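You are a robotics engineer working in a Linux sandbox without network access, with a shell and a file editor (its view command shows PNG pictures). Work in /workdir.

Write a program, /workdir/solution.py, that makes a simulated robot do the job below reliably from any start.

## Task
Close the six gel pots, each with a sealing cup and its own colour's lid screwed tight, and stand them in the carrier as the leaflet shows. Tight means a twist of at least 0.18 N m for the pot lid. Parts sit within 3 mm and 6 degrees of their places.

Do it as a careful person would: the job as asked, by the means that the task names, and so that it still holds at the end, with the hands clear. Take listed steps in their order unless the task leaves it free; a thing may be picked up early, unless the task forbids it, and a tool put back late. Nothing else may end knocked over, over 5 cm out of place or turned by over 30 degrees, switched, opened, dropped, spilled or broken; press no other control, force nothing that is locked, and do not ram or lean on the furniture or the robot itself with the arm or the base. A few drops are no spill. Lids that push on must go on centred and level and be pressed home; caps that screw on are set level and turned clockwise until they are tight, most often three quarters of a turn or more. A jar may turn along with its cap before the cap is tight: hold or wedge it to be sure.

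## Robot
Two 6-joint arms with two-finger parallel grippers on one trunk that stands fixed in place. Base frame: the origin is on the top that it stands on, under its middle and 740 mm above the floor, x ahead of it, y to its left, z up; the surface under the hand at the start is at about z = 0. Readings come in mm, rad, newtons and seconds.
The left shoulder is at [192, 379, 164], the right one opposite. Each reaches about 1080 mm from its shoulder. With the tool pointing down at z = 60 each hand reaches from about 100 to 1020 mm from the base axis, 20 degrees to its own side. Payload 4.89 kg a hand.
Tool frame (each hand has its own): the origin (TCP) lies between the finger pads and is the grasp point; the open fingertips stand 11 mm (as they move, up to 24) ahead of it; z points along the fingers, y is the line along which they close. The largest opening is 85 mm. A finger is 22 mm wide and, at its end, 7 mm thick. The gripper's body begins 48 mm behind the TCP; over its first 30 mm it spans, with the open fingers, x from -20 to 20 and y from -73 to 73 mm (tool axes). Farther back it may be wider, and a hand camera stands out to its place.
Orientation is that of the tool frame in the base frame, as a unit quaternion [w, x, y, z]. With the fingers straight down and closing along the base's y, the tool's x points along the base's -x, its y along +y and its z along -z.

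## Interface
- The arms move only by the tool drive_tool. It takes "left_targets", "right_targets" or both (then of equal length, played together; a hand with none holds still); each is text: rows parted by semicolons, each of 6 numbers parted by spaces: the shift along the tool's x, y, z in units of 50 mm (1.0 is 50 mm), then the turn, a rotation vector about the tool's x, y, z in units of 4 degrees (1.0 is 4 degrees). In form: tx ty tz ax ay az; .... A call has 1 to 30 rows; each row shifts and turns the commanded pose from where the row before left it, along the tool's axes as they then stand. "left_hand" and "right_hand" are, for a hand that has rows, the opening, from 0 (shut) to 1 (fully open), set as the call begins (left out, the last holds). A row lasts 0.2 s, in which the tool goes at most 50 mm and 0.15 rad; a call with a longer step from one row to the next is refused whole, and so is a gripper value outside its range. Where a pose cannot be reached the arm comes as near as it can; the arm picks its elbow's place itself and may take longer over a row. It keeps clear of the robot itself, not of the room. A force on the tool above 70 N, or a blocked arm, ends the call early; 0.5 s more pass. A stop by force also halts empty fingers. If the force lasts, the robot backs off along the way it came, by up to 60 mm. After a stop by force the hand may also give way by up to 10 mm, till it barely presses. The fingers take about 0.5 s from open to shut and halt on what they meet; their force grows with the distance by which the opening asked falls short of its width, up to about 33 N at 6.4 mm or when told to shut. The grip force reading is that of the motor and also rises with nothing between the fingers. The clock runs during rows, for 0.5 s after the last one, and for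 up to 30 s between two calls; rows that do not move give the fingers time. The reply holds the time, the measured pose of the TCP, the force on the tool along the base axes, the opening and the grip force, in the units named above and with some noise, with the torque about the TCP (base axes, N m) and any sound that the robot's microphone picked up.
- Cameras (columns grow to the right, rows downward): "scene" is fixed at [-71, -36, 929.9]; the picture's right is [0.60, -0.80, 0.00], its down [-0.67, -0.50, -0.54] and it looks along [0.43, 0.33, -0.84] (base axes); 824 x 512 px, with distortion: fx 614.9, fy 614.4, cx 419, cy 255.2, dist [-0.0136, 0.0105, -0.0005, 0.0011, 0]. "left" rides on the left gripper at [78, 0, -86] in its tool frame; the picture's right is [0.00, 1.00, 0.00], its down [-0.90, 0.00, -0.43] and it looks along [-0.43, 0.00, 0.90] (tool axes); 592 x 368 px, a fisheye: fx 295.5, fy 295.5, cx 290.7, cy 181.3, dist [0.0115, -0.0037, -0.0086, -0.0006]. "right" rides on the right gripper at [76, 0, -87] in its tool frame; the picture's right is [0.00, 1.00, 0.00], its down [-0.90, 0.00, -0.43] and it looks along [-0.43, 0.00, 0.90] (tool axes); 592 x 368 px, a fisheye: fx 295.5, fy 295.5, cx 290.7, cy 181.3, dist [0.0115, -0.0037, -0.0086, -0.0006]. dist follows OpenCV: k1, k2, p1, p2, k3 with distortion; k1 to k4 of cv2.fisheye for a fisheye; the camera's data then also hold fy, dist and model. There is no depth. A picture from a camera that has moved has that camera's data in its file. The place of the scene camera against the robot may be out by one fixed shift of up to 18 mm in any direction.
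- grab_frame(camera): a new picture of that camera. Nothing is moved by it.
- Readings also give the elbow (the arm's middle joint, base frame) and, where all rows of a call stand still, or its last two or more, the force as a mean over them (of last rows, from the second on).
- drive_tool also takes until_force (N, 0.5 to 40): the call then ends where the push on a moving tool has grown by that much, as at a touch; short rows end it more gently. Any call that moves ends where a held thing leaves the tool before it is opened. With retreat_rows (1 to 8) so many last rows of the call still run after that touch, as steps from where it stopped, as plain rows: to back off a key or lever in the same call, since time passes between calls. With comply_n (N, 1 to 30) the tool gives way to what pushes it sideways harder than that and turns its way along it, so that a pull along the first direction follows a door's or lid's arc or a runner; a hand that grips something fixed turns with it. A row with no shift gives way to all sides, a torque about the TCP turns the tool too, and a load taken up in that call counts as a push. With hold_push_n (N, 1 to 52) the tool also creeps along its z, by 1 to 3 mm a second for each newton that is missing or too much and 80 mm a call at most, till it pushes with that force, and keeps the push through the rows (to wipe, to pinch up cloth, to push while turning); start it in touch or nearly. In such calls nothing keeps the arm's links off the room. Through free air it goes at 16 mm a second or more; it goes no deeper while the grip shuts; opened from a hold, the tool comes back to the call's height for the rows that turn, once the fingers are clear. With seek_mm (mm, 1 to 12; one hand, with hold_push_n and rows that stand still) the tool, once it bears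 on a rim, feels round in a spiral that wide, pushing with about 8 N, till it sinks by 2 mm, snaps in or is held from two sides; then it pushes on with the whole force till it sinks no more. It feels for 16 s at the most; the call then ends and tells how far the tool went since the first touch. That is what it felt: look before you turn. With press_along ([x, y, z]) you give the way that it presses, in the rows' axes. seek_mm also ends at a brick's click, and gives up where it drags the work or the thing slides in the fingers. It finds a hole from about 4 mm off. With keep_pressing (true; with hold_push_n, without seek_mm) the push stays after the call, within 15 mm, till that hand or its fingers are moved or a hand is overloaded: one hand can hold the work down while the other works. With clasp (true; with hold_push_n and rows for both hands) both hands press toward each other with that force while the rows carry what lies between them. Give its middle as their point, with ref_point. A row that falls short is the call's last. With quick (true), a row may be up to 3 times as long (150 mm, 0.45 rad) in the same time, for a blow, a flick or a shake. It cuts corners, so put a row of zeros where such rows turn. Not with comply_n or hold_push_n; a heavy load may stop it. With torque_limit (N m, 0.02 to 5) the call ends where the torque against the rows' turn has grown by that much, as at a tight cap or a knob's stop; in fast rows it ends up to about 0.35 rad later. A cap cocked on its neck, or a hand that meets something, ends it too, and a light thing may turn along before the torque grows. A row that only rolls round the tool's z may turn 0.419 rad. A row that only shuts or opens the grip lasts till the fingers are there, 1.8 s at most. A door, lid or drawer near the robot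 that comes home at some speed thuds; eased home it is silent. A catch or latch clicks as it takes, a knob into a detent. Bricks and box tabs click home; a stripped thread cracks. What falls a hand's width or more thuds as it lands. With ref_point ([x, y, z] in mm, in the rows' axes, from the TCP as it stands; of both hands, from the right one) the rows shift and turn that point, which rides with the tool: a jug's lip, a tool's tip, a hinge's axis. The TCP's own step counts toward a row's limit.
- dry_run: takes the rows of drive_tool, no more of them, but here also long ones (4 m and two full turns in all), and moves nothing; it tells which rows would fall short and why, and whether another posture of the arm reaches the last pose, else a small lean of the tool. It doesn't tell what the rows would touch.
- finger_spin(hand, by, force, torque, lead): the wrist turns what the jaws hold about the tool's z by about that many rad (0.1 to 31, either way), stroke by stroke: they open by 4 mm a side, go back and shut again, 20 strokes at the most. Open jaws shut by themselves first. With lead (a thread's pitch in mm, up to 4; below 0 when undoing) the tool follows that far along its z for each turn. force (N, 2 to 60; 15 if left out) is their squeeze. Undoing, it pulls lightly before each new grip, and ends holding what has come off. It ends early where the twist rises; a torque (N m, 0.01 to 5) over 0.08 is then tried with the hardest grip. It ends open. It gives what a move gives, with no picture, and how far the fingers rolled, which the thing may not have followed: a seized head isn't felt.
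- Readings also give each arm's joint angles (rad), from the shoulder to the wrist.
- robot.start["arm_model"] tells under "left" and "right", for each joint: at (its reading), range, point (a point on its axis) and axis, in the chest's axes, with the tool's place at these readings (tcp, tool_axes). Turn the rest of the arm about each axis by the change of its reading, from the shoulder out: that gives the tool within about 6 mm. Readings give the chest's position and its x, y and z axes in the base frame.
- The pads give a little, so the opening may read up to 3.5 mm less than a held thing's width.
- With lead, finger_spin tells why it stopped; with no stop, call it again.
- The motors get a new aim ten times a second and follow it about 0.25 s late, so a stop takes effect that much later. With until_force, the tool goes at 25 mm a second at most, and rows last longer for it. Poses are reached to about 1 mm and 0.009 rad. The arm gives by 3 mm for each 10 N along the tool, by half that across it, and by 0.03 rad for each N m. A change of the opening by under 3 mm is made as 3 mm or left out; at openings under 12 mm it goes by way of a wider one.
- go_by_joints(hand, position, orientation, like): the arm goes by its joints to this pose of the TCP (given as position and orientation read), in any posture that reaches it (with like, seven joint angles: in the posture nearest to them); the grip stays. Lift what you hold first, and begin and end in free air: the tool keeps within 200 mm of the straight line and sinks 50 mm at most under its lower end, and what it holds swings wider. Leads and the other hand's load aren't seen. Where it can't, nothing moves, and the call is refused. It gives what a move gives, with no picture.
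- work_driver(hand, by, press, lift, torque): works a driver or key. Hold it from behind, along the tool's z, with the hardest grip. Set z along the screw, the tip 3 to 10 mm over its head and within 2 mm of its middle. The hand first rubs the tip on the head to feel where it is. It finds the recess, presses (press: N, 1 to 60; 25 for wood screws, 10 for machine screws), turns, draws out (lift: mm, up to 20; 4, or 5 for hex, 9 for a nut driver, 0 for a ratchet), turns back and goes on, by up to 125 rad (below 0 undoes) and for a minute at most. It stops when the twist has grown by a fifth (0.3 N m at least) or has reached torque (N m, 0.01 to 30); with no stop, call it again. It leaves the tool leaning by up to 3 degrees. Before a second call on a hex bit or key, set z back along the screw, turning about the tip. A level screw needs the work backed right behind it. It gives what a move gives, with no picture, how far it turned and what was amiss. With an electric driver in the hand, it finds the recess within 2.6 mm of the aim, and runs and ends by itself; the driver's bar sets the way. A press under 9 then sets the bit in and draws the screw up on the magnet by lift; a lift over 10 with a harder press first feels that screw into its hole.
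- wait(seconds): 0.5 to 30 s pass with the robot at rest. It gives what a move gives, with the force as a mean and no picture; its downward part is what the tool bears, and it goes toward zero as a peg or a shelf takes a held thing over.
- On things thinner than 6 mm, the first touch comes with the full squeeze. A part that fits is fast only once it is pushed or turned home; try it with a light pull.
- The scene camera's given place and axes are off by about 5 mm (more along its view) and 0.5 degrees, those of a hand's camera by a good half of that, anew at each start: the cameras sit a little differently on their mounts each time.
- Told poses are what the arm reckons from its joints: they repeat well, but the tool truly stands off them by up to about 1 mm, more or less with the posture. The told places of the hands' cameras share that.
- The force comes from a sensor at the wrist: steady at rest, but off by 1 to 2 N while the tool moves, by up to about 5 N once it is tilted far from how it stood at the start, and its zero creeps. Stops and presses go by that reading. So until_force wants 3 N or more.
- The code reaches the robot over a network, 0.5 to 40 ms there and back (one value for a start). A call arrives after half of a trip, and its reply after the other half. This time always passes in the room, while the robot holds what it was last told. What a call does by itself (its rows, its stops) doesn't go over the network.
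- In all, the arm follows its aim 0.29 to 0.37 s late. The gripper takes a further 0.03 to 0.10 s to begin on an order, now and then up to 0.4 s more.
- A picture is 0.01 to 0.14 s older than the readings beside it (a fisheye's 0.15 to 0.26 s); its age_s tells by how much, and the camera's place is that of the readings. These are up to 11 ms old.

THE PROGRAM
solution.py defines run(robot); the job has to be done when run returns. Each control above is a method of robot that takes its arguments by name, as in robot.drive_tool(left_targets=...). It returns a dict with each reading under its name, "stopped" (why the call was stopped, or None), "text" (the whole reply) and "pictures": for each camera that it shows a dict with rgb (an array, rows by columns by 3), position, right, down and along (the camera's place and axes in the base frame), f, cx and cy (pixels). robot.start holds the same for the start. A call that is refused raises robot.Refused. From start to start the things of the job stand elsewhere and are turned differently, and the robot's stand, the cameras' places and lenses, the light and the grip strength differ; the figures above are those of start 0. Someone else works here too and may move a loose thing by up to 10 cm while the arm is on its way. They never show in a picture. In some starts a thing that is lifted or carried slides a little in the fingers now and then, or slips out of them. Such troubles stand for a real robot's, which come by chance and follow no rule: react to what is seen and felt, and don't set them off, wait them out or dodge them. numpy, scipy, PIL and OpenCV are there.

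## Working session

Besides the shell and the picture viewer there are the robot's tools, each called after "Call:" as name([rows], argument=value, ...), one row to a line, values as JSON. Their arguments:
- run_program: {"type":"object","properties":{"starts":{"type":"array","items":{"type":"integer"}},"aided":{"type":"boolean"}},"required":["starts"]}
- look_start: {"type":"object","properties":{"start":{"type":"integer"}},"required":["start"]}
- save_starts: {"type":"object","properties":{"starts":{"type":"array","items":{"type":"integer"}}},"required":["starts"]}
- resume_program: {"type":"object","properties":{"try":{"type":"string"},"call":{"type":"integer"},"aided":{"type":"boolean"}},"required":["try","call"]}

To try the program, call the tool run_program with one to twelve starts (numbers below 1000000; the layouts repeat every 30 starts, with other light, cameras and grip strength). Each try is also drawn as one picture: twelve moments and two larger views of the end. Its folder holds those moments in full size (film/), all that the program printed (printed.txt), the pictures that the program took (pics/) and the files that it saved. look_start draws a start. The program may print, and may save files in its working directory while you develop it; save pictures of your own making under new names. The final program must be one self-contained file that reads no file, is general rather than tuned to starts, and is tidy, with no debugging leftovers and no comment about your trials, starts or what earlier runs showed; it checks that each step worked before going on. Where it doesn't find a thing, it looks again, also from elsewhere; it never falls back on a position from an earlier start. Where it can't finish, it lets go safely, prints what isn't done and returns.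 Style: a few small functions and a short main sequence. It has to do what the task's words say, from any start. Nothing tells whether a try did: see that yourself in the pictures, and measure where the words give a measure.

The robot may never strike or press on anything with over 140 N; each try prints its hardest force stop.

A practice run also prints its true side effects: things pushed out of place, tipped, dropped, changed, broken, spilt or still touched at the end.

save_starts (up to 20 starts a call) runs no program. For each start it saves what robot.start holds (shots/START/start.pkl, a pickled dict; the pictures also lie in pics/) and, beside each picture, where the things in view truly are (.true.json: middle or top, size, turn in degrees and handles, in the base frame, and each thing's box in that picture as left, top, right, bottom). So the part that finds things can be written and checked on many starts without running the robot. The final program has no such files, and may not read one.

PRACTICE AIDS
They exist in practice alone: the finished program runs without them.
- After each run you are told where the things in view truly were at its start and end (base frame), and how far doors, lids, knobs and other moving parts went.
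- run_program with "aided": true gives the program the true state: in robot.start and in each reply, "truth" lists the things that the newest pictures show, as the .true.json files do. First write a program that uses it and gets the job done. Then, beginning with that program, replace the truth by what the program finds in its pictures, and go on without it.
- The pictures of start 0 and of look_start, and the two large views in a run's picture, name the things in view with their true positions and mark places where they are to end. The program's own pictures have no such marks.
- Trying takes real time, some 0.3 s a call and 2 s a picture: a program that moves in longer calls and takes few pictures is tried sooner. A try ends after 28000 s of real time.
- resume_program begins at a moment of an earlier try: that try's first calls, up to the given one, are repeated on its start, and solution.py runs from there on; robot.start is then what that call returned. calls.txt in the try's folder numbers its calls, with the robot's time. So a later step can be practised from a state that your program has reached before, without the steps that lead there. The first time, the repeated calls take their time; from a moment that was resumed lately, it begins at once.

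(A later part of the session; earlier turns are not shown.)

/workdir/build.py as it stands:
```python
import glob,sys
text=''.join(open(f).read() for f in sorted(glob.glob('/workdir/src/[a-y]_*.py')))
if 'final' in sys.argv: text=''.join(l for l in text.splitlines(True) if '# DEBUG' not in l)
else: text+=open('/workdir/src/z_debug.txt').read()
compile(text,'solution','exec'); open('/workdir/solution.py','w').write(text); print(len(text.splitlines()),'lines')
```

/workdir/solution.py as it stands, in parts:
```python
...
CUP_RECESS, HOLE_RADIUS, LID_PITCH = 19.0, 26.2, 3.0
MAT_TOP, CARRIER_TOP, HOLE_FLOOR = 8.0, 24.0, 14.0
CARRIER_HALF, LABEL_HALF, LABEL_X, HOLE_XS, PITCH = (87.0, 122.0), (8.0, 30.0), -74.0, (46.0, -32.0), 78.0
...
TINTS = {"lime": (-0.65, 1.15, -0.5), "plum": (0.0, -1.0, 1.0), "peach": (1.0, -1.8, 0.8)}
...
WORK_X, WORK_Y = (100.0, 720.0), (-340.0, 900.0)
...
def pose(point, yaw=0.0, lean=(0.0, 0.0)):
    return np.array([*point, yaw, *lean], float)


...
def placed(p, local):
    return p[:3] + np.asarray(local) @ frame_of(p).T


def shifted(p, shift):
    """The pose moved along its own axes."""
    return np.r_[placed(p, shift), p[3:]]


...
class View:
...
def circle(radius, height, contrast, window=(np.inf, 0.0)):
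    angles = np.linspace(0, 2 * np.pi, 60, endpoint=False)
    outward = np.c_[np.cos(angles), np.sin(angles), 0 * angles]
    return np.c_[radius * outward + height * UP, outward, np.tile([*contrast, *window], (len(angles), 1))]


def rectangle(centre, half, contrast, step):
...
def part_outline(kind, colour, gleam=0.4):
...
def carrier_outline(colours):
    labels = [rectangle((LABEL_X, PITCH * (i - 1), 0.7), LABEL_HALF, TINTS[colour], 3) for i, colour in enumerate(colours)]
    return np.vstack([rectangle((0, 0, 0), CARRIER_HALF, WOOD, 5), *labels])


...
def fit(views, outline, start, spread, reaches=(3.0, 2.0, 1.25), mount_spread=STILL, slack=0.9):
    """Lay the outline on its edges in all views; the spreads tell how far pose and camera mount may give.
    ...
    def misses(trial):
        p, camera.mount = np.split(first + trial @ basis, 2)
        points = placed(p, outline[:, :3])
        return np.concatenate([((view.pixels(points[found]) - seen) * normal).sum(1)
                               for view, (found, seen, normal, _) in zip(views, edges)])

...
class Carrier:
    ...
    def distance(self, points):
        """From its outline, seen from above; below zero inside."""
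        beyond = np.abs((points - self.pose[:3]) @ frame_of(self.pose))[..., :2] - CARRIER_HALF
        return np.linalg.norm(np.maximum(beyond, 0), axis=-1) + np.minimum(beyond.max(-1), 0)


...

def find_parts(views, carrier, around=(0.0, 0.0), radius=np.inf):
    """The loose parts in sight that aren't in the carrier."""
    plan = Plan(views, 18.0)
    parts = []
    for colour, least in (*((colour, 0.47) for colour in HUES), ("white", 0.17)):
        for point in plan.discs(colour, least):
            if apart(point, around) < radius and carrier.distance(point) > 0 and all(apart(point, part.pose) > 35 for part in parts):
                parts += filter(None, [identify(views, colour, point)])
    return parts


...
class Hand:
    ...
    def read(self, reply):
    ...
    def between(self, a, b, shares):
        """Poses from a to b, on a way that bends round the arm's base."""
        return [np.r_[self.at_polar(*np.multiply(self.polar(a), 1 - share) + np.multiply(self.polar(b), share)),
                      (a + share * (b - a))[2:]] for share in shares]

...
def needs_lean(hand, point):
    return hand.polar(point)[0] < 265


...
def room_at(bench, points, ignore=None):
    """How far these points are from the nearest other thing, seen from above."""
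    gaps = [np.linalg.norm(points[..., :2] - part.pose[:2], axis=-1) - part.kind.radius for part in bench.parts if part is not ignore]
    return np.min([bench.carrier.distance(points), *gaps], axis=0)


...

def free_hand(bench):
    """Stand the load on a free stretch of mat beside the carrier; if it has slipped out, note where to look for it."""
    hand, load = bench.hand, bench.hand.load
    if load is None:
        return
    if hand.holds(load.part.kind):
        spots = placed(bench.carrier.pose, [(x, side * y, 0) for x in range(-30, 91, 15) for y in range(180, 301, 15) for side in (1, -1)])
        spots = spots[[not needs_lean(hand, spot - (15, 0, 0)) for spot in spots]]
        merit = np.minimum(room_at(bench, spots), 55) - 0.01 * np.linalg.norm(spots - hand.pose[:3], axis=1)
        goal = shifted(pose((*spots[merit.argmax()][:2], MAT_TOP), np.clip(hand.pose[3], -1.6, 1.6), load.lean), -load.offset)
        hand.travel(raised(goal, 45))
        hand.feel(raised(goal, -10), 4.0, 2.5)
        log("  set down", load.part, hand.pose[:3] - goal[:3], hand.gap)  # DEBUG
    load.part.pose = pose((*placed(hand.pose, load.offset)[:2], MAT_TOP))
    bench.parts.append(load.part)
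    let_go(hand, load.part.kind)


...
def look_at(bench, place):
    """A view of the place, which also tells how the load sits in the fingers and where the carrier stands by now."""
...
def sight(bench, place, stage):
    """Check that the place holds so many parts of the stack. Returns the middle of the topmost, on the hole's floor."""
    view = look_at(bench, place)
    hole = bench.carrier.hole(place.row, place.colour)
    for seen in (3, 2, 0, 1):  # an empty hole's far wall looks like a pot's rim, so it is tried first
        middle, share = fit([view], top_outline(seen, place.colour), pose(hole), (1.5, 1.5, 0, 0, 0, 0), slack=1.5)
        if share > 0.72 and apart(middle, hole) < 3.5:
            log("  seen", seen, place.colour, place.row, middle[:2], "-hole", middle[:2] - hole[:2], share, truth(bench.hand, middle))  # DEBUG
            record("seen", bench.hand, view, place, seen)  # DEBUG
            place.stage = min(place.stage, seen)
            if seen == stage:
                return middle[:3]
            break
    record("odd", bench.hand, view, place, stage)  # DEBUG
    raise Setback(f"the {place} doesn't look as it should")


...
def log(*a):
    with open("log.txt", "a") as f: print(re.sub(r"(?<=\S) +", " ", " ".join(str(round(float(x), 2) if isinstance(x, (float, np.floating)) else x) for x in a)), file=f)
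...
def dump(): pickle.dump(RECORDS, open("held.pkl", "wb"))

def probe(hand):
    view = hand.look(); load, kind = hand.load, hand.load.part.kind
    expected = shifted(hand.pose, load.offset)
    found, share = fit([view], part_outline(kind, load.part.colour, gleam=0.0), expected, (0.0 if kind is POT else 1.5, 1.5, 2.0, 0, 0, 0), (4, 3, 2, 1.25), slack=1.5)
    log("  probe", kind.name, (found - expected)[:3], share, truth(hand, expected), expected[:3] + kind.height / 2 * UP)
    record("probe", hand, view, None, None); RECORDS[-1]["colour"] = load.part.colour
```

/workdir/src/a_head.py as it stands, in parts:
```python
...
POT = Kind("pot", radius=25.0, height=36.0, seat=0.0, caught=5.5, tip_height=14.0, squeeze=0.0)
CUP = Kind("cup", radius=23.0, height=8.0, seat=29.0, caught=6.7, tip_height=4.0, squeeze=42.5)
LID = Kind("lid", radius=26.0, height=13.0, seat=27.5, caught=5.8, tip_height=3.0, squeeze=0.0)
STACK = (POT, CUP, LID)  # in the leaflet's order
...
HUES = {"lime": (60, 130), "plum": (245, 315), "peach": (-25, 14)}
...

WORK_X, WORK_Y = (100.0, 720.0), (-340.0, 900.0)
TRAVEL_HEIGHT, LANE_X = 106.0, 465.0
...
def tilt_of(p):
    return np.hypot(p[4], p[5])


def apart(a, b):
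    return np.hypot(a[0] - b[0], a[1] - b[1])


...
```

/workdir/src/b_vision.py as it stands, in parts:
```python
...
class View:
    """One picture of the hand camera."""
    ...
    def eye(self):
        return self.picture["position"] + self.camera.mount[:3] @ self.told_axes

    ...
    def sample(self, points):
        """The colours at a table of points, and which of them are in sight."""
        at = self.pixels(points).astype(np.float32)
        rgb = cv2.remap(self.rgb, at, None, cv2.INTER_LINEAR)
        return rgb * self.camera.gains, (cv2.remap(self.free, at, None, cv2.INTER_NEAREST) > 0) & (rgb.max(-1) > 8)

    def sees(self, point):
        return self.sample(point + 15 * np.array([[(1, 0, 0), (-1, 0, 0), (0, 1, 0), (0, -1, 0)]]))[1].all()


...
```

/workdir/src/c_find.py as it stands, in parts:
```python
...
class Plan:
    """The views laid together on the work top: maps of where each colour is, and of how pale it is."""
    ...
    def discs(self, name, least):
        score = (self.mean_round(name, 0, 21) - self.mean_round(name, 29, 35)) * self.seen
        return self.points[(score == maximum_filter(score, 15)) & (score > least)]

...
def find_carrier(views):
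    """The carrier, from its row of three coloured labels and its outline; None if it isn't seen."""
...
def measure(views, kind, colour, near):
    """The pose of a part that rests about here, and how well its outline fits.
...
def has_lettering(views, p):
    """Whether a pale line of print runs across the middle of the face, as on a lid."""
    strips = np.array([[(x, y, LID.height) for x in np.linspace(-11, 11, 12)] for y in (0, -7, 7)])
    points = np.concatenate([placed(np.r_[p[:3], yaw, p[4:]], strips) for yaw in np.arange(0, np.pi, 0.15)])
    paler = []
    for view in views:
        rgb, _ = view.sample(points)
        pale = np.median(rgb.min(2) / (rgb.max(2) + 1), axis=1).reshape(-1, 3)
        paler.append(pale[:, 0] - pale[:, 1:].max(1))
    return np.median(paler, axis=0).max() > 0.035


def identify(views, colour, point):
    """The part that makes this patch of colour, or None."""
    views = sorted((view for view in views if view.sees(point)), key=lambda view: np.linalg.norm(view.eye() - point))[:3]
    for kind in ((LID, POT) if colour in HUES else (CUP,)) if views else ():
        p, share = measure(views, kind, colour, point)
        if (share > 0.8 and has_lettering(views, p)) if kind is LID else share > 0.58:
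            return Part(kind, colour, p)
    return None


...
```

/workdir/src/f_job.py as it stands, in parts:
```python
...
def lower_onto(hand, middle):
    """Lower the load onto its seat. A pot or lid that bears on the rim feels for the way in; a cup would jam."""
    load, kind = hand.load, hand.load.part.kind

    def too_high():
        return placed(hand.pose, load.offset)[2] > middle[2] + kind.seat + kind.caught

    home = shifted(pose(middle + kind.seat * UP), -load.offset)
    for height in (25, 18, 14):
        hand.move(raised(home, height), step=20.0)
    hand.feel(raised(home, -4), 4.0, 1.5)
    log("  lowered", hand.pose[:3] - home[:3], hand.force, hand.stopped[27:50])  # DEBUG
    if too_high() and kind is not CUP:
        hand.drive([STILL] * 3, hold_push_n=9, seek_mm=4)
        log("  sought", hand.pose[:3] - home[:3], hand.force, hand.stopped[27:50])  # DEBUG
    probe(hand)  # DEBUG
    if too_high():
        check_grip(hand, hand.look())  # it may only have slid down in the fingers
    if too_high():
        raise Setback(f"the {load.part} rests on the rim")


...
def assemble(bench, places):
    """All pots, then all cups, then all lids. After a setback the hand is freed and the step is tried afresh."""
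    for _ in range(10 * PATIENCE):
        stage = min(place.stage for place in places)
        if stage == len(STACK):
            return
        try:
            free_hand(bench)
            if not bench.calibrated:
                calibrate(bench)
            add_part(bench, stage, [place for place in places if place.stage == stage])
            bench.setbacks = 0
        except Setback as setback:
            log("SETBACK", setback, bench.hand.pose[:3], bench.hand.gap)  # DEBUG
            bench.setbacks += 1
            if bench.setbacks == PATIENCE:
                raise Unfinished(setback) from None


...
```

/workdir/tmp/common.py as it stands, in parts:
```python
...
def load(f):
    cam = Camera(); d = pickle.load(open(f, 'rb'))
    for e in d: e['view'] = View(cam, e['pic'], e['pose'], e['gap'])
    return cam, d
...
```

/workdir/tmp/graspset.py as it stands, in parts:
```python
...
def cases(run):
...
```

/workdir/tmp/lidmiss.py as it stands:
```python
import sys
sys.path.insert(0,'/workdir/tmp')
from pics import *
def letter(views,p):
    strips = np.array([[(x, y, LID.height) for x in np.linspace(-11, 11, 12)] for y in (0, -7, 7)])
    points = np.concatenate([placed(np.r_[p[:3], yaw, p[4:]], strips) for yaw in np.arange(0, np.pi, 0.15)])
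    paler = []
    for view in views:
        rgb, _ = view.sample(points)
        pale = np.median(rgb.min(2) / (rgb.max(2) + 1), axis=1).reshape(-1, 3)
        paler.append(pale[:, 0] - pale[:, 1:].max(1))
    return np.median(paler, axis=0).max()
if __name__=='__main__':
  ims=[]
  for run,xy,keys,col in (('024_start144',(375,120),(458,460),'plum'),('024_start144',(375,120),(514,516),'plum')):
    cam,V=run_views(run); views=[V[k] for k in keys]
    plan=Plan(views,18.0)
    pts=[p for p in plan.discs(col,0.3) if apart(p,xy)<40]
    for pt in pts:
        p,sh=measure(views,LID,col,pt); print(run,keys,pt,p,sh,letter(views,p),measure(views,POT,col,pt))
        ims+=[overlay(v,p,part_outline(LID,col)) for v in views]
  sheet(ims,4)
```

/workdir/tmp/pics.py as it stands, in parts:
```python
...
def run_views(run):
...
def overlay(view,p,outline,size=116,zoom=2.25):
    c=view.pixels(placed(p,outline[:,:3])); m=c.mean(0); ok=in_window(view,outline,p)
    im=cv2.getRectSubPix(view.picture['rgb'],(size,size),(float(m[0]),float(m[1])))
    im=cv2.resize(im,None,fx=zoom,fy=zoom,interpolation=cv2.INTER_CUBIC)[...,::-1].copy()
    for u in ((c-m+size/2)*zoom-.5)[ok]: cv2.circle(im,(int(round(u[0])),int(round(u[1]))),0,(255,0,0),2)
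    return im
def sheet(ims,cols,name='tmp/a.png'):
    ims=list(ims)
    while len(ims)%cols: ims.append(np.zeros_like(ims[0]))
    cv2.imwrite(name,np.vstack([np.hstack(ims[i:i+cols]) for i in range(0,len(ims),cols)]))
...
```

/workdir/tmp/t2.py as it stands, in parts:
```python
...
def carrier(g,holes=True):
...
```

View /workdir/tmp/a.png

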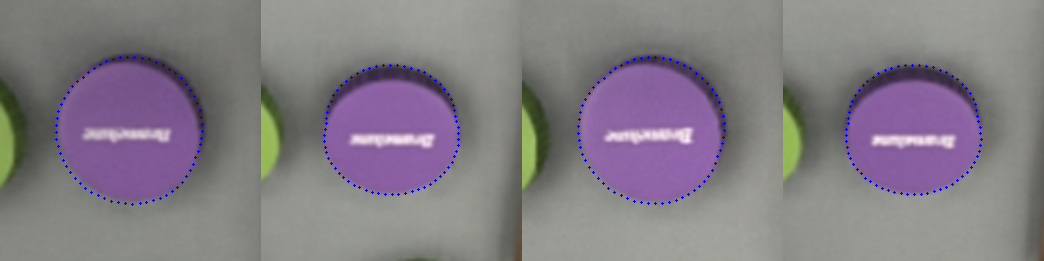

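```bash
cd /workdir && cat > tmp/lidstat.py <<'EOF'
import sys
sys.path.insert(0,'/workdir/tmp')
from graspset import *
from lidmiss import letter
rows=[]
for d in sorted(glob.glob('runs/02[34]_*'))[int(sys.argv[1])::2]:
    cam,V=run_views(d[5:]); keys=[k for k in sorted(V) if k>0]; survey=[V[k] for k in keys[:6]]
    plan=Plan(survey,18.0); discs={c:plan.discs(c,0.47) for c in HUES}
    for c in cases(d[5:]):
        if c['kind'] is CUP: continue
        for mode in (0,1):
            pt=np.r_[c['at'][:2],18.]
            if mode:
                near_=[p for p in discs[c['colour']] if apart(p,pt)<16]
                if not near_: continue
                pt=near_[0]
            views=sorted((v for v in (survey if mode else c['views'][:2]) if v.sees(pt)),key=lambda v:np.linalg.norm(v.eye()-pt))[:3]
            if not views: continue
            p,sh=measure(views,LID,c['colour'],pt)
            rows.append((d[5:],c['kind'].name,c['colour'],mode,sh,letter(views,p),measure(views,POT,c['colour'],pt)[1],pt,len(views)))
pickle.dump(rows,open(f'tmp/lidstat{sys.argv[1]}.pkl','wb'))
EOF
(OMP_NUM_THREADS=1 python tmp/lidstat.py 0 & OMP_NUM_THREADS=1 python tmp/lidstat.py 1; wait); python - <<'EOF'
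import pickle,numpy as np
np.set_printoptions(precision=2,suppress=True,linewidth=200)
R=sum((pickle.load(open(f'tmp/lidstat{i}.pkl','rb')) for i in (0,1)),[])
for k in ('pot','lid'):
  for m in (0,1):
    v=np.array([r[4:7] for r in R if r[1]==k and r[3]==m]); print(k,m,len(v)); print(np.percentile(v,[0,2,10,50,90,98,100],axis=0).T)
for r in R:
    if r[1]=='lid' and (r[4]<0.8 or r[5]<0.06) or r[1]=='pot' and (r[5]>0.035 or r[6]<0.6): print(*r[:4],np.array(r[4:7]),r[7][:2],r[8])
EOF
```

```text
pot 0 163
[[ 0.5   0.52  0.56  0.67  0.75  0.79  0.85]
 [-0.01 -0.01 -0.    0.    0.02  0.05  0.06]
 [ 0.69  0.78  0.85  0.92  0.95  0.98  1.  ]]
pot 1 147
[[ 0.42  0.53  0.59  0.72  0.9   0.97  1.  ]
 [-0.02 -0.01 -0.    0.    0.    0.01  0.01]
 [ 0.77  0.78  0.85  0.93  0.98  0.99  0.99]]
lid 0 173
[[0.83 0.86 0.89 0.96 0.98 0.99 1.  ]
 [0.16 0.18 0.19 0.28 0.33 0.34 0.35]
 [0.29 0.43 0.52 0.57 0.61 0.64 0.67]]
lid 1 144
[[0.91 0.93 0.95 0.99 1.   1.   1.  ]
 [0.   0.1  0.13 0.2  0.27 0.29 0.3 ]
 [0.44 0.49 0.52 0.63 0.71 0.76 0.79]]
023_start19 pot peach 0 [0.69 0.06 0.93] [374.1 549.5] 2
023_start19 pot plum 0 [0.56 0.05 0.71] [373.9 620.4] 2
023_start29 pot plum 0 [0.73 0.05 0.85] [366.2 638.4] 2
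024_start144 pot peach 0 [0.75 0.04 0.92] [377. 549.] 2
023_start6 pot peach 0 [0.79 0.05 0.9 ] [377.5 550.2] 2
024_start134 lid peach 1 [0.99 0.   0.45] [ 258. -128.] 3
```

```bash
cd /workdir && python - <<'EOF'
import glob,re,numpy as np
np.set_printoptions(precision=0,suppress=True)
def arrs(s): return [np.array([float(x) for x in m.split()]) for m in re.findall(r"\[([-\d. e]+)\]",s)]
n=0
for f in sorted(glob.glob('runs/*/log.txt')+glob.glob('runs/0[01]*/printed.txt')):
    g=None;k=0
    for i,l in enumerate(open(f)):
        if l.startswith('grasp'): g=l;k=0
        else: k+=1
        if 'left the tool' in l and g and '!stop' in l:
            try: print(f[5:-8],k,g.split()[2],arrs(g)[0],arrs(l)[-1],re.search(r'row \d+',l).group(0),round(float(np.hypot(*(arrs(g)[0]-arrs(l)[-1])[:2]))))
            except Exception as e: print(f,l[:100])
print('slides')
for f in sorted(glob.glob('runs/02[34]*/log.txt')):
    for l in open(f):
        if 'in hand' in l and abs(arrs(l)[0][2])>2.2: print(f[5:-8],l.strip()[:70])
EOF
```

```text
020_start1 10 cup [277.  88.   8.] [412. 300.  88.] row 3 251
020_start1 9 cup [208.  27.   8.] [334. 300.  88.] row 3 301
020_start1 10 cup [460. 478.   8.] [409. 221.  87.] row 3 262
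020_start1 9 cup [284. 547.   8.] [412. 379.  87.] row 3 211
020_start1 11 cup [384. 478.   8.] [336. 378.  87.] row 3 112
020_start10 1 pot [374. 520.   8.] [374. 520.  86.] row 5 1
020_start10 8 cup [299.  27.   8.] [413. 201.  87.] row 3 208
020_start10 9 cup [460. 380.   8.] [413. 125.  86.] row 3 259
020_start10 9 cup [339. 381.   8.] [333. 124.  88.] row 3 257
020_start10 10 cup [339. 380.   8.] [414. 279.  87.] row 3 126
020_start10 11 cup [339. 501.   8.] [334. 279.  87.] row 3 222
020_start10 1 lid [375. -50.   8.] [375. -50.  77.] row 5 0
020_start14 1 pot [375. 481.   9.] [374. 480.  88.] row 5 1
020_start14 8 cup [224. 186.   8.] [411. 303.  88.] row 3 221
020_start14 8 cup [293. -39.   8.] [334. 302.  88.] row 3 343
020_start16 9 cup [299. 135.   8.] [410. 300.  87.] row 3 199
020_start16 8 cup [288.  17.   8.] [334. 301.  88.] row 3 288
020_start16 9 cup [254. 617.   8.] [412. 224.  86.] row 3 423
020_start16 10 cup [205. -27.   8.] [335. 224.  86.] row 3 282
020_start2 9 cup [298.  67.   8.] [414. 299.  87.] row 3 259
020_start2 8 cup [297. 555.   8.] [336. 299.  75.] row 3 259
020_start2 9 cup [204.  80.   8.] [412. 221.  87.] row 3 252
020_start2 9 cup [276. 640.   7.] [335. 221.  89.] row 3 423
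020_start2 9 cup [462. 478.   8.] [415. 379.  88.] row 3 109
020_start2 9 cup [342. 538.   8.] [337. 378.  89.] row 3 160
020_start21 11 cup [458. 479.   8.] [409. 302.  86.] row 3 184
020_start21 10 cup [383. 480.   8.] [334. 300.  87.] row 3 186
020_start21 9 cup [458. 480.   8.] [411. 219.  74.] row 3 265
020_start21 10 cup [297. 531.   8.] [333. 224.  86.] row 3 309
020_start23 10 cup [461. 483.   8.] [412. 301.  87.] row 3 189
020_start23 10 cup [385. 483.   8.] [334. 303.  87.] row 3 187
020_start23 9 cup [299.   4.   8.] [416. 226.  74.] row 3 251
020_start23 12 cup [299.   4.   8.] [415. 225.  89.] row 3 250
020_start24 9 cup [298. 136.   8.] [410. 303.  86.] row 3 202
020_start24 9 cup [231. 120.   8.] [336. 302.  89.] row 3 210
020_start24 10 cup [369. 482.   8.] [411. 225.  86.] row 3 260
020_start24 10 cup [298. 531.   8.] [334. 225.  86.] row 3 308
020_start26 9 cup [235. 179.   8.] [414. 301.  87.] row 3 217
020_start26 11 cup [272. -53.   8.] [414. 221.  87.] row 3 309
020_start26 11 cup [299. 531.   8.] [335. 224.  87.] row 3 309
020_start26 8 cup [341. 583.   8.] [338. 377.  88.] row 3 206
020_start3 1 pot [376. 620.   7.] [376. 621.  89.] row 5 1
020_start3 1 pot [376. 618.   6.] [376. 618.  88.] row 5 0
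020_start3 9 cup [221.  78.   8.] [336. 302.  88.] row 3 253
020_start3 10 cup [239.  -6.   8.] [414. 226.  86.] row 3 291
020_start3 9 cup [342. 481.   8.] [334. 225.  88.] row 3 257
020_start3 10 cup [343. 602.   8.] [332. 382.  80.] row 3 220
020_start5 11 cup [304. 117.   8.] [410. 301.  87.] row 3 212
020_start5 9 cup [225. 101.   8.] [334. 299.  88.] row 3 226
020_start5 9 cup [461. 478.   8.] [413. 220.  87.] row 3 262
020_start5 9 cup [385. 477.   8.] [333. 223.  88.] row 3 259
020_start5 9 cup [340. 568.   8.] [335. 379.  88.] row 3 189
020_start9 1 pot [532. 558.   5.] [457. 555.  88.] row 6 75
020_start9 1 pot [475. 557.   8.] [475. 558.  87.] row 5 0
020_start9 9 cup [249.  24.   8.] [331. 301.  87.] row 3 289
020_start9 11 cup [385. 480.   8.] [334. 225.  88.] row 3 260
020_start9 8 cup [459. 481.   8.] [411. 381.  87.] row 3 111
020_start9 11 cup [384. 481.   8.] [333. 381.  87.] row 3 112
022_start14 1 pot [530. 584.   6.] [535. 583.  86.] row 5 5
022_start18 1 pot [597. 584.   0.] [472. 549. 107.] row 7 130
022_start25 1 cup [208. -16.   8.] [304.  46. 106.] row 5 114
023_start12 1 pot [378. 620.   8.] [478. 389. 106.] row 9 252
023_start20 1 pot [374. 480.   8.] [374. 480.  88.] row 5 1
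023_start20 1 cup [230. 123.   8.] [322. 161. 106.] row 4 99
023_start20 1 cup [291. 563.   8.] [365. 445. 106.] row 6 139
024_start125 1 pot [488. 736.   0.] [488. 736.  80.] row 5 0
024_start130 2 lid [525. -77.   7.] [455. -70.  76.] row 6 71
024_start146 1 pot [455. 500.   8.] [455. 499.  89.] row 5 1
slides
023_start12 in hand [ 0. -0.1 -4.8] 1.0 true pot[378. 301. 82.] [379.7 300.6 88.1]
023_start19 in hand [ 0.4 -0.8 2.4] 0.82 true cup[379. 300. 85.]t6 [378.4 300.5 82
023_start19 in hand [0.9 0.7 2.4] 0.89 true cup[457. 222. 87.]t1 [456.8 221.9 84. 
023_start20 in hand [ 0. 0.1 -2.6] 0.95 true pot[380. 223. 86.] [381. 223.1 87.9] 
```

```bash
cd /workdir && python - <<'EOF'
def sub(p,a,b):
    s=open(p).read(); assert s.count(a)==1,(p,a,s.count(a)); open(p,'w').write(s.replace(a,b))
sub('src/c_find.py','max() > 0.035','max() > 0.08')
sub('src/c_find.py','(share > 0.8 and has_lettering','(share > 0.65 and has_lettering')
sub('src/a_head.py','(-340.0, 900.0)','(-290.0, 900.0)')
sub('src/f_job.py','except Setback as setback:','except (Setback, bench.hand.robot.Refused) as setback:')
sub('src/f_job.py','    probe(hand)  # DEBUG\n','')
EOF
python build.py final; awk 'length>120{print FILENAME": "FNR": "length}' solution.py | wc -l; awk 'length>130{print FNR": "length": "$0}' solution.py; python -m pyflakes solution.py 2>&1 | head; grep -n "log(\|record(\|dump(\|truth\|sounds\|DEBUG" solution.py; awk 'length>120{print FNR": "$0}' solution.py
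```

```text
951 lines
22
191: 137:         return np.vstack([circle(LID.radius, height, TINTS[colour], (-LID.radius, LID.height - height)) for height in (0.0, LID.height)])
309: 141:         self.points = np.stack(np.meshgrid(np.arange(*WORK_X, self.CELL), np.arange(*WORK_Y, self.CELL), height, indexing="ij"), -1)[:, :, 0]
415: 133:             if apart(point, around) < radius and carrier.distance(point) > 0 and all(apart(point, part.pose) > 35 for part in parts):
622: 135:     bench.parts = found + [part for part in bench.parts if part is not guess and all(apart(part.pose, new.pose) > 35 for new in found)]
631: 134:     gaps = [np.linalg.norm(points[..., :2] - part.pose[:2], axis=-1) - part.kind.radius for part in bench.parts if part is not ignore]
714: 139:         spots = placed(bench.carrier.pose, [(x, side * y, 0) for x in range(-30, 91, 15) for y in range(180, 301, 15) for side in (1, -1)])
python3.13: No module named pyflakes
317:            total, sums = total + weight, sums + weight * np.array([*layers, np.log(rgb.min(2) + 10), *np.moveaxis(rgb, 2, 0)])
140:         links = [(x, y, z) for x in (-20, 20) for y, z in ((half + 2, tip - 40), (half + 22, tip - 38), (half, -60), (75, -60))]
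155:         return local[..., :2] * (self.picture["f"] * bent / off_axis)[..., None] + (self.picture["cx"], self.picture["cy"])
189:         return np.vstack([circle(CUP.radius, CUP.height, (0.0, 0.3, 0.7)), circle(CUP_RECESS, CUP.height, (-0.3, -0.4, -0.3))])
191:         return np.vstack([circle(LID.radius, height, TINTS[colour], (-LID.radius, LID.height - height)) for height in (0.0, LID.height)])
197:     labels = [rectangle((LABEL_X, PITCH * (i - 1), 0.7), LABEL_HALF, TINTS[colour], 3) for i, colour in enumerate(colours)]
202:     """What shows at a hole that holds so many parts of the stack, seen from the robot's side; its origin is the hole's floor."""
272:         amounts = least_squares(lambda trial: np.r_[misses(trial), trial], amounts, loss="soft_l1", f_scale=0.25 * reach,
309:         self.points = np.stack(np.meshgrid(np.arange(*WORK_X, self.CELL), np.arange(*WORK_Y, self.CELL), height, indexing="ij"), -1)[:, :, 0]
317:             total, sums = total + weight, sums + weight * np.array([*layers, np.log(rgb.min(2) + 10), *np.moveaxis(rgb, 2, 0)])
353:         if len(set(colours)) == 3 and abs(np.hypot(*span[:2]) - 2 * PITCH) < 15 and apart(first[1] + span / 2, middle[1]) < 10:
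368:     rests = [(MAT_TOP, (0, 0)), (0.0, (0, 0))] + [(6.0, lean) for lean in ((slope, 0), (-slope, 0), (0, slope), (0, -slope))]
401:     views = sorted((view for view in views if view.sees(point)), key=lambda view: np.linalg.norm(view.eye() - point))[:3]
415:             if apart(point, around) < radius and carrier.distance(point) > 0 and all(apart(point, part.pose) > 35 for part in parts):
473:             length = 8 * np.linalg.norm(np.diff(self.between(last, stop, np.linspace(0, 1, 9)), axis=0)[:, :3], axis=1).max()
582:     """Find the error of the camera's mount from views of the carrier with the wrist turned both ways, then the parts."""
622:     bench.parts = found + [part for part in bench.parts if part is not guess and all(apart(part.pose, new.pose) > 35 for new in found)]
631:     gaps = [np.linalg.norm(points[..., :2] - part.pose[:2], axis=-1) - part.kind.radius for part in bench.parts if part is not ignore]
714:         spots = placed(bench.carrier.pose, [(x, side * y, 0) for x in range(-30, 91, 15) for y in range(180, 301, 15) for side in (1, -1)])
717:         goal = shifted(pose((*spots[merit.argmax()][:2], MAT_TOP), np.clip(hand.pose[3], -1.6, 1.6), load.lean), -load.offset)
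764:     found, share = fit([view], part_outline(kind, load.part.colour, gleam=0.0), expected, spread, (4, 3, 2, 1.25), slack=1.5)
778:     moved, share = fit([view], carrier_outline(carrier.colours), carrier.pose, (2, 2, 0, 0.015, 0, 0), (4, 2, 1.25), slack=1.5)
842:         cup, share = fit([look_at(bench, place)], part_outline(CUP, "white"), home, (3, 3, 3, 0, 0.1, 0.1), (5, 3, 2, 1.25))
```

```bash
cd /workdir && rm -rf src_v3 && cp -r src src_v3 && cp solution.py tmp/before_tidy.py && python - <<'EOF'
import glob
def sub(a,b):
    hits=[p for p in glob.glob('src/[a-y]_*.py') if a in open(p).read()]
    assert len(hits)==1 and open(hits[0]).read().count(a)==1,(a,hits)
    s=open(hits[0]).read(); open(hits[0],'w').write(s.replace(a,b))
sub('''        links = [(x, y, z) for x in (-20, 20) for y, z in ((half + 2, tip - 40), (half + 22, tip - 38), (half, -60), (75, -60))]
''','''        profile = ((half + 2, tip - 40), (half + 22, tip - 38), (half, -60), (75, -60))
        links = [(x, y, z) for x in (-20, 20) for y, z in profile]
''')
sub('''        return local[..., :2] * (self.picture["f"] * bent / off_axis)[..., None] + (self.picture["cx"], self.picture["cy"])
''','''        scale = self.picture["f"] * bent / off_axis
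        return local[..., :2] * scale[..., None] + (self.picture["cx"], self.picture["cy"])
''')
sub('''        return np.vstack([circle(CUP.radius, CUP.height, (0.0, 0.3, 0.7)), circle(CUP_RECESS, CUP.height, (-0.3, -0.4, -0.3))])
''','''        return np.vstack([circle(CUP.radius, CUP.height, (0.0, 0.3, 0.7)),
                          circle(CUP_RECESS, CUP.height, (-0.3, -0.4, -0.3))])
''')
sub('''        return np.vstack([circle(LID.radius, height, TINTS[colour], (-LID.radius, LID.height - height)) for height in (0.0, LID.height)])
''','''        return np.vstack([circle(LID.radius, height, TINTS[colour], (-LID.radius, LID.height - height))
                          for height in (0.0, LID.height)])
''')
sub('''    labels = [rectangle((LABEL_X, PITCH * (i - 1), 0.7), LABEL_HALF, TINTS[colour], 3) for i, colour in enumerate(colours)]
''','''    labels = [rectangle((LABEL_X, PITCH * (i - 1), 0.7), LABEL_HALF, TINTS[colour], 3)
              for i, colour in enumerate(colours)]
''')
sub('''"""What shows at a hole that holds so many parts of the stack, seen from the robot's side; its origin is the hole's floor."""''',
    '''"""What shows, from the robot's side, at a hole that holds so many parts. The origin is the hole's floor."""''')
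sub('''        amounts = least_squares(lambda trial: np.r_[misses(trial), trial], amounts, loss="soft_l1", f_scale=0.25 * reach,
                                ftol=1e-4).x
''','''        amounts = least_squares(lambda trial: np.r_[misses(trial), trial], amounts,
                                loss="soft_l1", f_scale=0.25 * reach, ftol=1e-4).x
''')
sub('''        self.points = np.stack(np.meshgrid(np.arange(*WORK_X, self.CELL), np.arange(*WORK_Y, self.CELL), height, indexing="ij"), -1)[:, :, 0]
''','''        xs, ys = np.meshgrid(np.arange(*WORK_X, self.CELL), np.arange(*WORK_Y, self.CELL), indexing="ij")
        self.points = np.dstack([xs, ys, np.full_like(xs, height)])
''')
sub('''            total, sums = total + weight, sums + weight * np.array([*layers, np.log(rgb.min(2) + 10), *np.moveaxis(rgb, 2, 0)])
''','''            layers += [np.log(rgb.min(2) + 10), *np.moveaxis(rgb, 2, 0)]
            total, sums = total + weight, sums + weight * np.array(layers)
''')
sub('''        if len(set(colours)) == 3 and abs(np.hypot(*span[:2]) - 2 * PITCH) < 15 and apart(first[1] + span / 2, middle[1]) < 10:
''','''        in_a_row = abs(np.hypot(*span[:2]) - 2 * PITCH) < 15 and apart(first[1] + span / 2, middle[1]) < 10
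        if in_a_row and len(set(colours)) == 3:
''')
sub('''    rests = [(MAT_TOP, (0, 0)), (0.0, (0, 0))] + [(6.0, lean) for lean in ((slope, 0), (-slope, 0), (0, slope), (0, -slope))]
''','''    leans = ((slope, 0), (-slope, 0), (0, slope), (0, -slope))
    rests = [(MAT_TOP, (0, 0)), (0.0, (0, 0)), *((6.0, lean) for lean in leans)]
''')
sub('''    views = sorted((view for view in views if view.sees(point)), key=lambda view: np.linalg.norm(view.eye() - point))[:3]
''','''    views = [view for view in views if view.sees(point)]
    views = sorted(views, key=lambda view: np.linalg.norm(view.eye() - point))[:3]
''')
sub('''            if apart(point, around) < radius and carrier.distance(point) > 0 and all(apart(point, part.pose) > 35 for part in parts):
''','''            if apart(point, around) < radius and carrier.distance(point) > 0 and none_at(point, parts):
''')
sub('''def find_parts(''','''def none_at(point, parts):
    return all(apart(point, part.pose) > 35 for part in parts)


def find_parts(''')
sub('''    bench.parts = found + [part for part in bench.parts if part is not guess and all(apart(part.pose, new.pose) > 35 for new in found)]
''','''    bench.parts = found + [part for part in bench.parts if part is not guess and none_at(part.pose, found)]
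''')
sub('''            length = 8 * np.linalg.norm(np.diff(self.between(last, stop, np.linspace(0, 1, 9)), axis=0)[:, :3], axis=1).max()
''','''            eighths = np.diff(self.between(last, stop, np.linspace(0, 1, 9)), axis=0)
            length = 8 * np.linalg.norm(eighths[:, :3], axis=1).max()
''')
sub('''"""Find the error of the camera's mount from views of the carrier with the wrist turned both ways, then the parts."""''',
    '''"""Find the carrier, the error of the camera's mount from views with the wrist turned both ways, and the parts."""''')
sub('''    gaps = [np.linalg.norm(points[..., :2] - part.pose[:2], axis=-1) - part.kind.radius for part in bench.parts if part is not ignore]
''','''    gaps = [np.linalg.norm(points[..., :2] - part.pose[:2], axis=-1) - part.kind.radius
            for part in bench.parts if part is not ignore]
''')
sub('''def free_hand(bench):
    """Stand the load on a free stretch of mat beside the carrier; if it has slipped out, note where to look for it."""
''','''def free_spot(bench):
    """A clear stretch of mat beside the carrier, near the hand."""
    beside = [(x, side * y, 0) for x in range(-30, 91, 15) for y in range(180, 301, 15) for side in (1, -1)]
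    spots = placed(bench.carrier.pose, beside)
    spots = spots[[not needs_lean(bench.hand, spot - (15, 0, 0)) for spot in spots]]
    merit = np.minimum(room_at(bench, spots), 55) - 0.01 * np.linalg.norm(spots - bench.hand.pose[:3], axis=1)
    return np.r_[spots[merit.argmax()][:2], MAT_TOP]


def free_hand(bench):
    """Stand the load level on the mat; if it has slipped out, note where to look for it."""
''')
sub('''        spots = placed(bench.carrier.pose, [(x, side * y, 0) for x in range(-30, 91, 15) for y in range(180, 301, 15) for side in (1, -1)])
        spots = spots[[not needs_lean(hand, spot - (15, 0, 0)) for spot in spots]]
        merit = np.minimum(room_at(bench, spots), 55) - 0.01 * np.linalg.norm(spots - hand.pose[:3], axis=1)
        goal = shifted(pose((*spots[merit.argmax()][:2], MAT_TOP), np.clip(hand.pose[3], -1.6, 1.6), load.lean), -load.offset)
''','''        goal = shifted(pose(free_spot(bench), np.clip(hand.pose[3], -1.6, 1.6), load.lean), -load.offset)
''')
sub('''    found, share = fit([view], part_outline(kind, load.part.colour, gleam=0.0), expected, spread, (4, 3, 2, 1.25), slack=1.5)
''','''    outline = part_outline(kind, load.part.colour, gleam=0.0)
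    found, share = fit([view], outline, expected, spread, (4, 3, 2, 1.25), slack=1.5)
''')
sub('''    moved, share = fit([view], carrier_outline(carrier.colours), carrier.pose, (2, 2, 0, 0.015, 0, 0), (4, 2, 1.25), slack=1.5)
''','''    outline = carrier_outline(carrier.colours)
    moved, share = fit([view], outline, carrier.pose, (2, 2, 0, 0.015, 0, 0), (4, 2, 1.25), slack=1.5)
''')
sub('''        cup, share = fit([look_at(bench, place)], part_outline(CUP, "white"), home, (3, 3, 3, 0, 0.1, 0.1), (5, 3, 2, 1.25))
''','''        view = look_at(bench, place)
        cup, share = fit([view], part_outline(CUP, "white"), home, (3, 3, 3, 0, 0.1, 0.1), (5, 3, 2, 1.25))
''')
EOF
python build.py final; awk 'length>120{print FNR": "$0}' solution.py
python - <<'EOF'
import ast,re
s=open('/workdir/solution.py').read(); t=ast.parse(s)
names=[n.name for n in ast.walk(t) if isinstance(n,(ast.FunctionDef,ast.ClassDef))]+[n.id for a in t.body if isinstance(a,ast.Assign) for n in ast.walk(a) if isinstance(n,ast.Name) and isinstance(n.ctx,ast.Store)]+[a.asname or a.name for n in t.body if isinstance(n,(ast.Import,ast.ImportFrom)) for a in n.names]
print('used once:',[n for n in names if len(re.findall(r'\b%s\b'%n,s))<2])
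for f in ast.walk(t):
    if isinstance(f,ast.FunctionDef):
        st={n.id for n in ast.walk(f) if isinstance(n,ast.Name) and isinstance(n.ctx,ast.Store)}|{a.arg for a in f.args.args}
        ld={n.id for n in ast.walk(f) if isinstance(n,ast.Name) and isinstance(n.ctx,ast.Load)}
        if st-ld-{'_','self'}: print(f.name,st-ld)
print(sorted(((f.end_lineno-f.lineno+1,f.name) for f in ast.walk(t) if isinstance(f,ast.FunctionDef)),reverse=True)[:10])
EOF
```

```text
976 lines
used once: ['run']
[(25, 'measure'), (22, 'plan_grip'), (22, 'grasp'), (22, 'fit'), (20, 'screw_lid'), (19, 'seat_cup'), (19, 'pick'), (17, 'lower_onto'), (16, 'twist'), (16, 'find_edges')]
```

```bash
cd /workdir && cat > tmp/same.py <<'EOF'
import sys,importlib.util
sys.path.insert(0,'/workdir/tmp')
from pics import *
spec=importlib.util.spec_from_file_location('old','/workdir/tmp/before_tidy.py'); old=importlib.util.module_from_spec(spec); sys.modules['old']=old; spec.loader.exec_module(old)
for d in sorted(glob.glob('runs/024_*')):
    cam,V=run_views(d[5:]); keys=[k for k in sorted(V) if k>0]; views=[V[k] for k in keys[:6]]
    car=find_carrier(views); P=find_parts(views,car)
    msg=''
    if d.endswith(('120','144')):
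        ov=[old.View(cam,v.picture,v.pose,85) for v in views]; oc=old.find_carrier(ov); Q=old.find_parts(ov,oc)
        msg=(np.abs(oc.pose-car.pose).max(),max(np.abs(a.pose-b.pose).max() for a,b in zip(P,Q)),len(Q))
    print(d,car.pose[:4],[sum(p.kind is k for p in P) for k in STACK],msg)
EOF
python tmp/same.py
```

```text
runs/024_start120 [368.5  299.45  24.    -0.  ] [6, 6, 6] (np.float64(0.0), np.float64(0.0), 18)
runs/024_start121 [369.36 299.9   24.    -0.  ] [6, 6, 6] 
runs/024_start122 [369.32 299.69  24.    -0.  ] [7, 6, 5] 
runs/024_start125 [369.77 299.13  24.    -0.  ] [6, 7, 6] 
runs/024_start129 [370.11 299.82  24.    -0.  ] [6, 6, 6] 
runs/024_start130 [368.9  199.68  24.    -0.  ] [6, 6, 6] 
runs/024_start133 [369.95 299.78  24.    -0.  ] [6, 6, 6] 
runs/024_start134 [369.88 299.21  24.    -0.  ] [6, 6, 5] 
runs/024_start136 [368.49 299.41  24.     0.  ] [6, 6, 6] 
runs/024_start141 [368.8  299.54  24.    -0.  ] [6, 6, 6] 
runs/024_start144 [369.7  299.03  24.    -0.01] [6, 6, 6] (np.float64(0.0), np.float64(0.0), 18)
runs/024_start146 [368.08 299.39  24.    -0.  ] [6, 5, 6] 
```

```bash
cd /workdir && cat > tmp/odd.py <<'EOF'
import sys
sys.path.insert(0,'/workdir/tmp')
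from pics import *
from lidmiss import letter
ims=[]
for run in ('024_start122','024_start125','024_start134','024_start146'):
    cam,V=run_views(run); keys=[k for k in sorted(V) if k>0]; views=[V[k] for k in keys[:6]]
    car=find_carrier(views); P=find_parts(views,car)
    print(run,[(str(p),p.pose[:2].round().tolist()) for p in P if p.kind is POT and p.pose[1]<200 or p.kind is CUP and p.pose[0]>350])
    todo=[(p.colour,p.pose) for p in P if p.kind is POT and p.pose[1]<200]+([('peach',np.array([258,-130.]))] if '134' in run else [])+([('white',np.array([233,180.]))] if '146' in run else [])
    for col,at in todo:
        pt=np.r_[at[:2],18.]; vs=sorted((v for v in views if v.sees(pt)),key=lambda v:np.linalg.norm(v.eye()-pt))[:3]
        kind=CUP if col=='white' else LID
        p,sh=measure(vs,kind,col,pt); print(p,sh,letter(vs,p),[letter([v],p) for v in vs])
        ims+=[overlay(v,p,part_outline(kind,col),80,3.2) for v in vs]
sheet(ims,3)
EOF
python tmp/odd.py
```

```text
024_start122 [('plum pot', [372.0, 120.0])]
[374.53 119.18   9.99   0.     0.02   0.19] 0.9646464646464646 0.076524734 [np.float32(0.12888223), np.float32(-0.0014267564), np.float32(0.076524734)]
024_start125 [('white cup', [670.0, -292.0])]
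024_start134 []
[ 257.89 -129.36    0.      0.      0.      0.  ] 0.9947643979057592 0.069835484 [np.float32(0.14731419), np.float32(0.069835484), np.float32(0.03092575)]
024_start146 []
[232.16 179.6    8.     0.     0.     0.  ] 0.65 0.0021824837 [np.float32(0.0031064153), np.float32(0.0029295683), np.float32(0.0048864484)]
```

View /workdir/tmp/a.png

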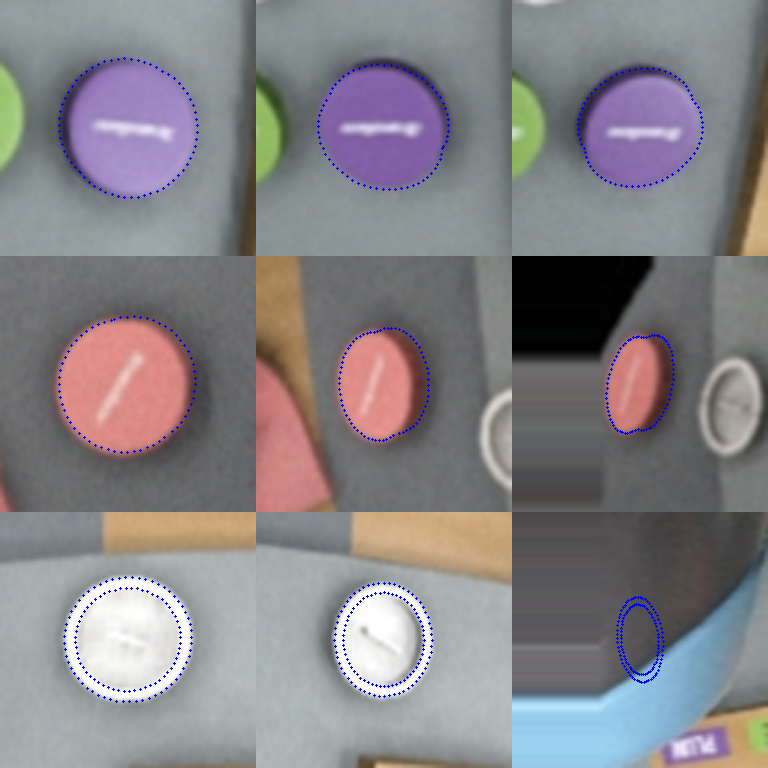

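```bash
cd /workdir && grep -h "^grasp" runs/024_*/log.txt | python -c "
import sys,re,numpy as np
for l in sys.stdin:
    a=[np.array([float(x) for x in m.split()]) for m in re.findall(r'\[([-\d. e]+)\]',l)]
    t=np.hypot(*a[1]); m=re.search(r'\]t(\d+)',l); tt=int(m.group(1)) if m else 0
    if abs(t-tt)>4 and (len(a)>3 or t>0): print(l.strip()[:150])
"
cat > tmp/lidstat2.py <<'EOF'
import sys
sys.path.insert(0,'/workdir/tmp')
from graspset import *
def letter(views,p,offs):
    strips = np.array([[(x, y, LID.height) for x in np.linspace(-11, 11, 12)] for y in (-7, 7, *offs)])
    points = np.concatenate([placed(np.r_[p[:3], yaw, p[4:]], strips) for yaw in np.arange(0, np.pi, 0.15)])
    paler = []
    for view in views:
        rgb, _ = view.sample(points)
        pale = np.median(rgb.min(2) / (rgb.max(2) + 1), axis=1).reshape(-1, len(strips))
        paler.append(pale[:, 2:].max(1) - pale[:, :2].max(1))
    return np.median(paler, axis=0).max()
rows=[]
for d in sorted(glob.glob('runs/02[34]_*'))[int(sys.argv[1])::2]:
    cam,V=run_views(d[5:]); keys=[k for k in sorted(V) if k>0]; survey=[V[k] for k in keys[:6]]
    plan=Plan(survey,18.0); discs={c:plan.discs(c,0.47) for c in HUES}
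    for c in cases(d[5:]):
        if c['kind'] is CUP: continue
        for mode in (0,1):
            pt=np.r_[c['at'][:2],18.]
            if mode:
                near_=[p for p in discs[c['colour']] if apart(p,pt)<16]
                if not near_: continue
                pt=near_[0]
            views=sorted((v for v in (survey if mode else c['views'][:2]) if v.sees(pt)),key=lambda v:np.linalg.norm(v.eye()-pt))[:3]
            if not views: continue
            p,sh=measure(views,LID,c['colour'],pt)
            rows.append((d[5:],c['kind'].name,c['colour'],mode,sh,letter(views,p,(0,)),letter(views,p,(-1.5,0,1.5)),letter(views,p,(-3,-1.5,0,1.5,3)),pt,np.degrees(tilt_of(p)),c['tilt'],np.degrees(np.radians(np.hypot(*c['lean'])))))
pickle.dump(rows,open(f'tmp/lidstat{sys.argv[1]}.pkl','wb'))
EOF
(OMP_NUM_THREADS=1 python tmp/lidstat2.py 0 & OMP_NUM_THREADS=1 python tmp/lidstat2.py 1; wait); python - <<'EOF'
import pickle,numpy as np
np.set_printoptions(precision=3,suppress=True,linewidth=200)
R=sum((pickle.load(open(f'tmp/lidstat{i}.pkl','rb')) for i in (0,1)),[])
for k in ('pot','lid'):
  for m in (0,1):
    v=np.array([r[4:8] for r in R if r[1]==k and r[3]==m]); print(k,m,len(v)); print(np.percentile(v,[0,2,10,50,90,98,100],axis=0).T)
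print([(r[0],r[2],r[3],round(r[9]),r[10]) for r in R if r[1]=='lid' and abs(r[9]-r[11])>5])
EOF
```

```text
grasp plum lid [526.6 16.6 7.2] [ 0.7 15.1] att [0. 0. 0.] 0.97
grasp plum lid [532.5 6.6 6. ] [ 0.5 13.2] att [0. 0. 0.] 0.99
grasp plum lid [525. -76.6 7.1] [ 0.8 16. ] att [0. 0. 0.] 1.0
grasp plum lid [526.2 31.7 6.9] [ 0.2 15.6] att [0. 0. 0.] 0.97
pot 0 163
[[ 0.5    0.52   0.557  0.667  0.746  0.793  0.855]
 [-0.012 -0.006 -0.001  0.003  0.021  0.047  0.057]
 [-0.007 -0.003  0.001  0.004  0.023  0.051  0.064]
 [-0.007 -0.002  0.001  0.004  0.024  0.052  0.065]]
pot 1 147
[[ 0.423  0.53   0.594  0.716  0.896  0.967  0.995]
 [-0.016 -0.01  -0.004  0.     0.004  0.007  0.01 ]
 [-0.013 -0.008 -0.002  0.002  0.005  0.008  0.01 ]
 [-0.007 -0.005 -0.001  0.002  0.006  0.009  0.02 ]]
lid 0 173
[[0.831 0.856 0.892 0.961 0.985 0.993 1.   ]
 [0.161 0.176 0.192 0.283 0.329 0.344 0.353]
 [0.179 0.182 0.196 0.285 0.333 0.344 0.353]
 [0.179 0.182 0.196 0.285 0.333 0.344 0.353]]
lid 1 144
[[0.912 0.926 0.949 0.995 1.    1.    1.   ]
 [0.003 0.103 0.127 0.203 0.269 0.287 0.295]
 [0.027 0.113 0.139 0.214 0.27  0.288 0.302]
 [0.049 0.113 0.142 0.214 0.27  0.288 0.302]]
[('023_start15', 'lime', 1, 0, 10), ('023_start15', 'plum', 1, 0, None), ('023_start19', 'plum', 1, 13, None), ('023_start23', 'plum', 1, 7, None), ('023_start29', 'peach', 1, 0, 10), ('023_start46', 'plum', 1, 6, None), ('024_start122', 'plum', 1, 12, None), ('024_start122', 'peach', 1, 8, 15), ('024_start122', 'peach', 1, 0, 11), ('024_start133', 'plum', 1, 7, None), ('024_start144', 'plum', 1, 14, None), ('024_start144', 'plum', 1, 8, 16), ('024_start144', 'peach', 1, 0, 11), ('023_start12', 'plum', 1, 6, None), ('023_start12', 'peach', 0, 8, 9), ('023_start12', 'peach', 1, 7, 9), ('023_start17', 'plum', 1,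 8, None), ('023_start20', 'plum', 1, 11, None), ('023_start35', 'peach', 1, 9, 15), ('023_start35', 'plum', 1, 0, None), ('023_start6', 'plum', 1, 11, 16), ('024_start121', 'plum', 1, 8, None), ('024_start125', 'plum', 1, 7, None), ('024_start125', 'plum', 1, 9, 13), ('024_start134', 'plum', 1, 10, None), ('024_start134', 'peach', 1, 6, 14), ('024_start141', 'plum', 1, 8, None), ('024_start146', 'peach', 1, 0, 12)]
```

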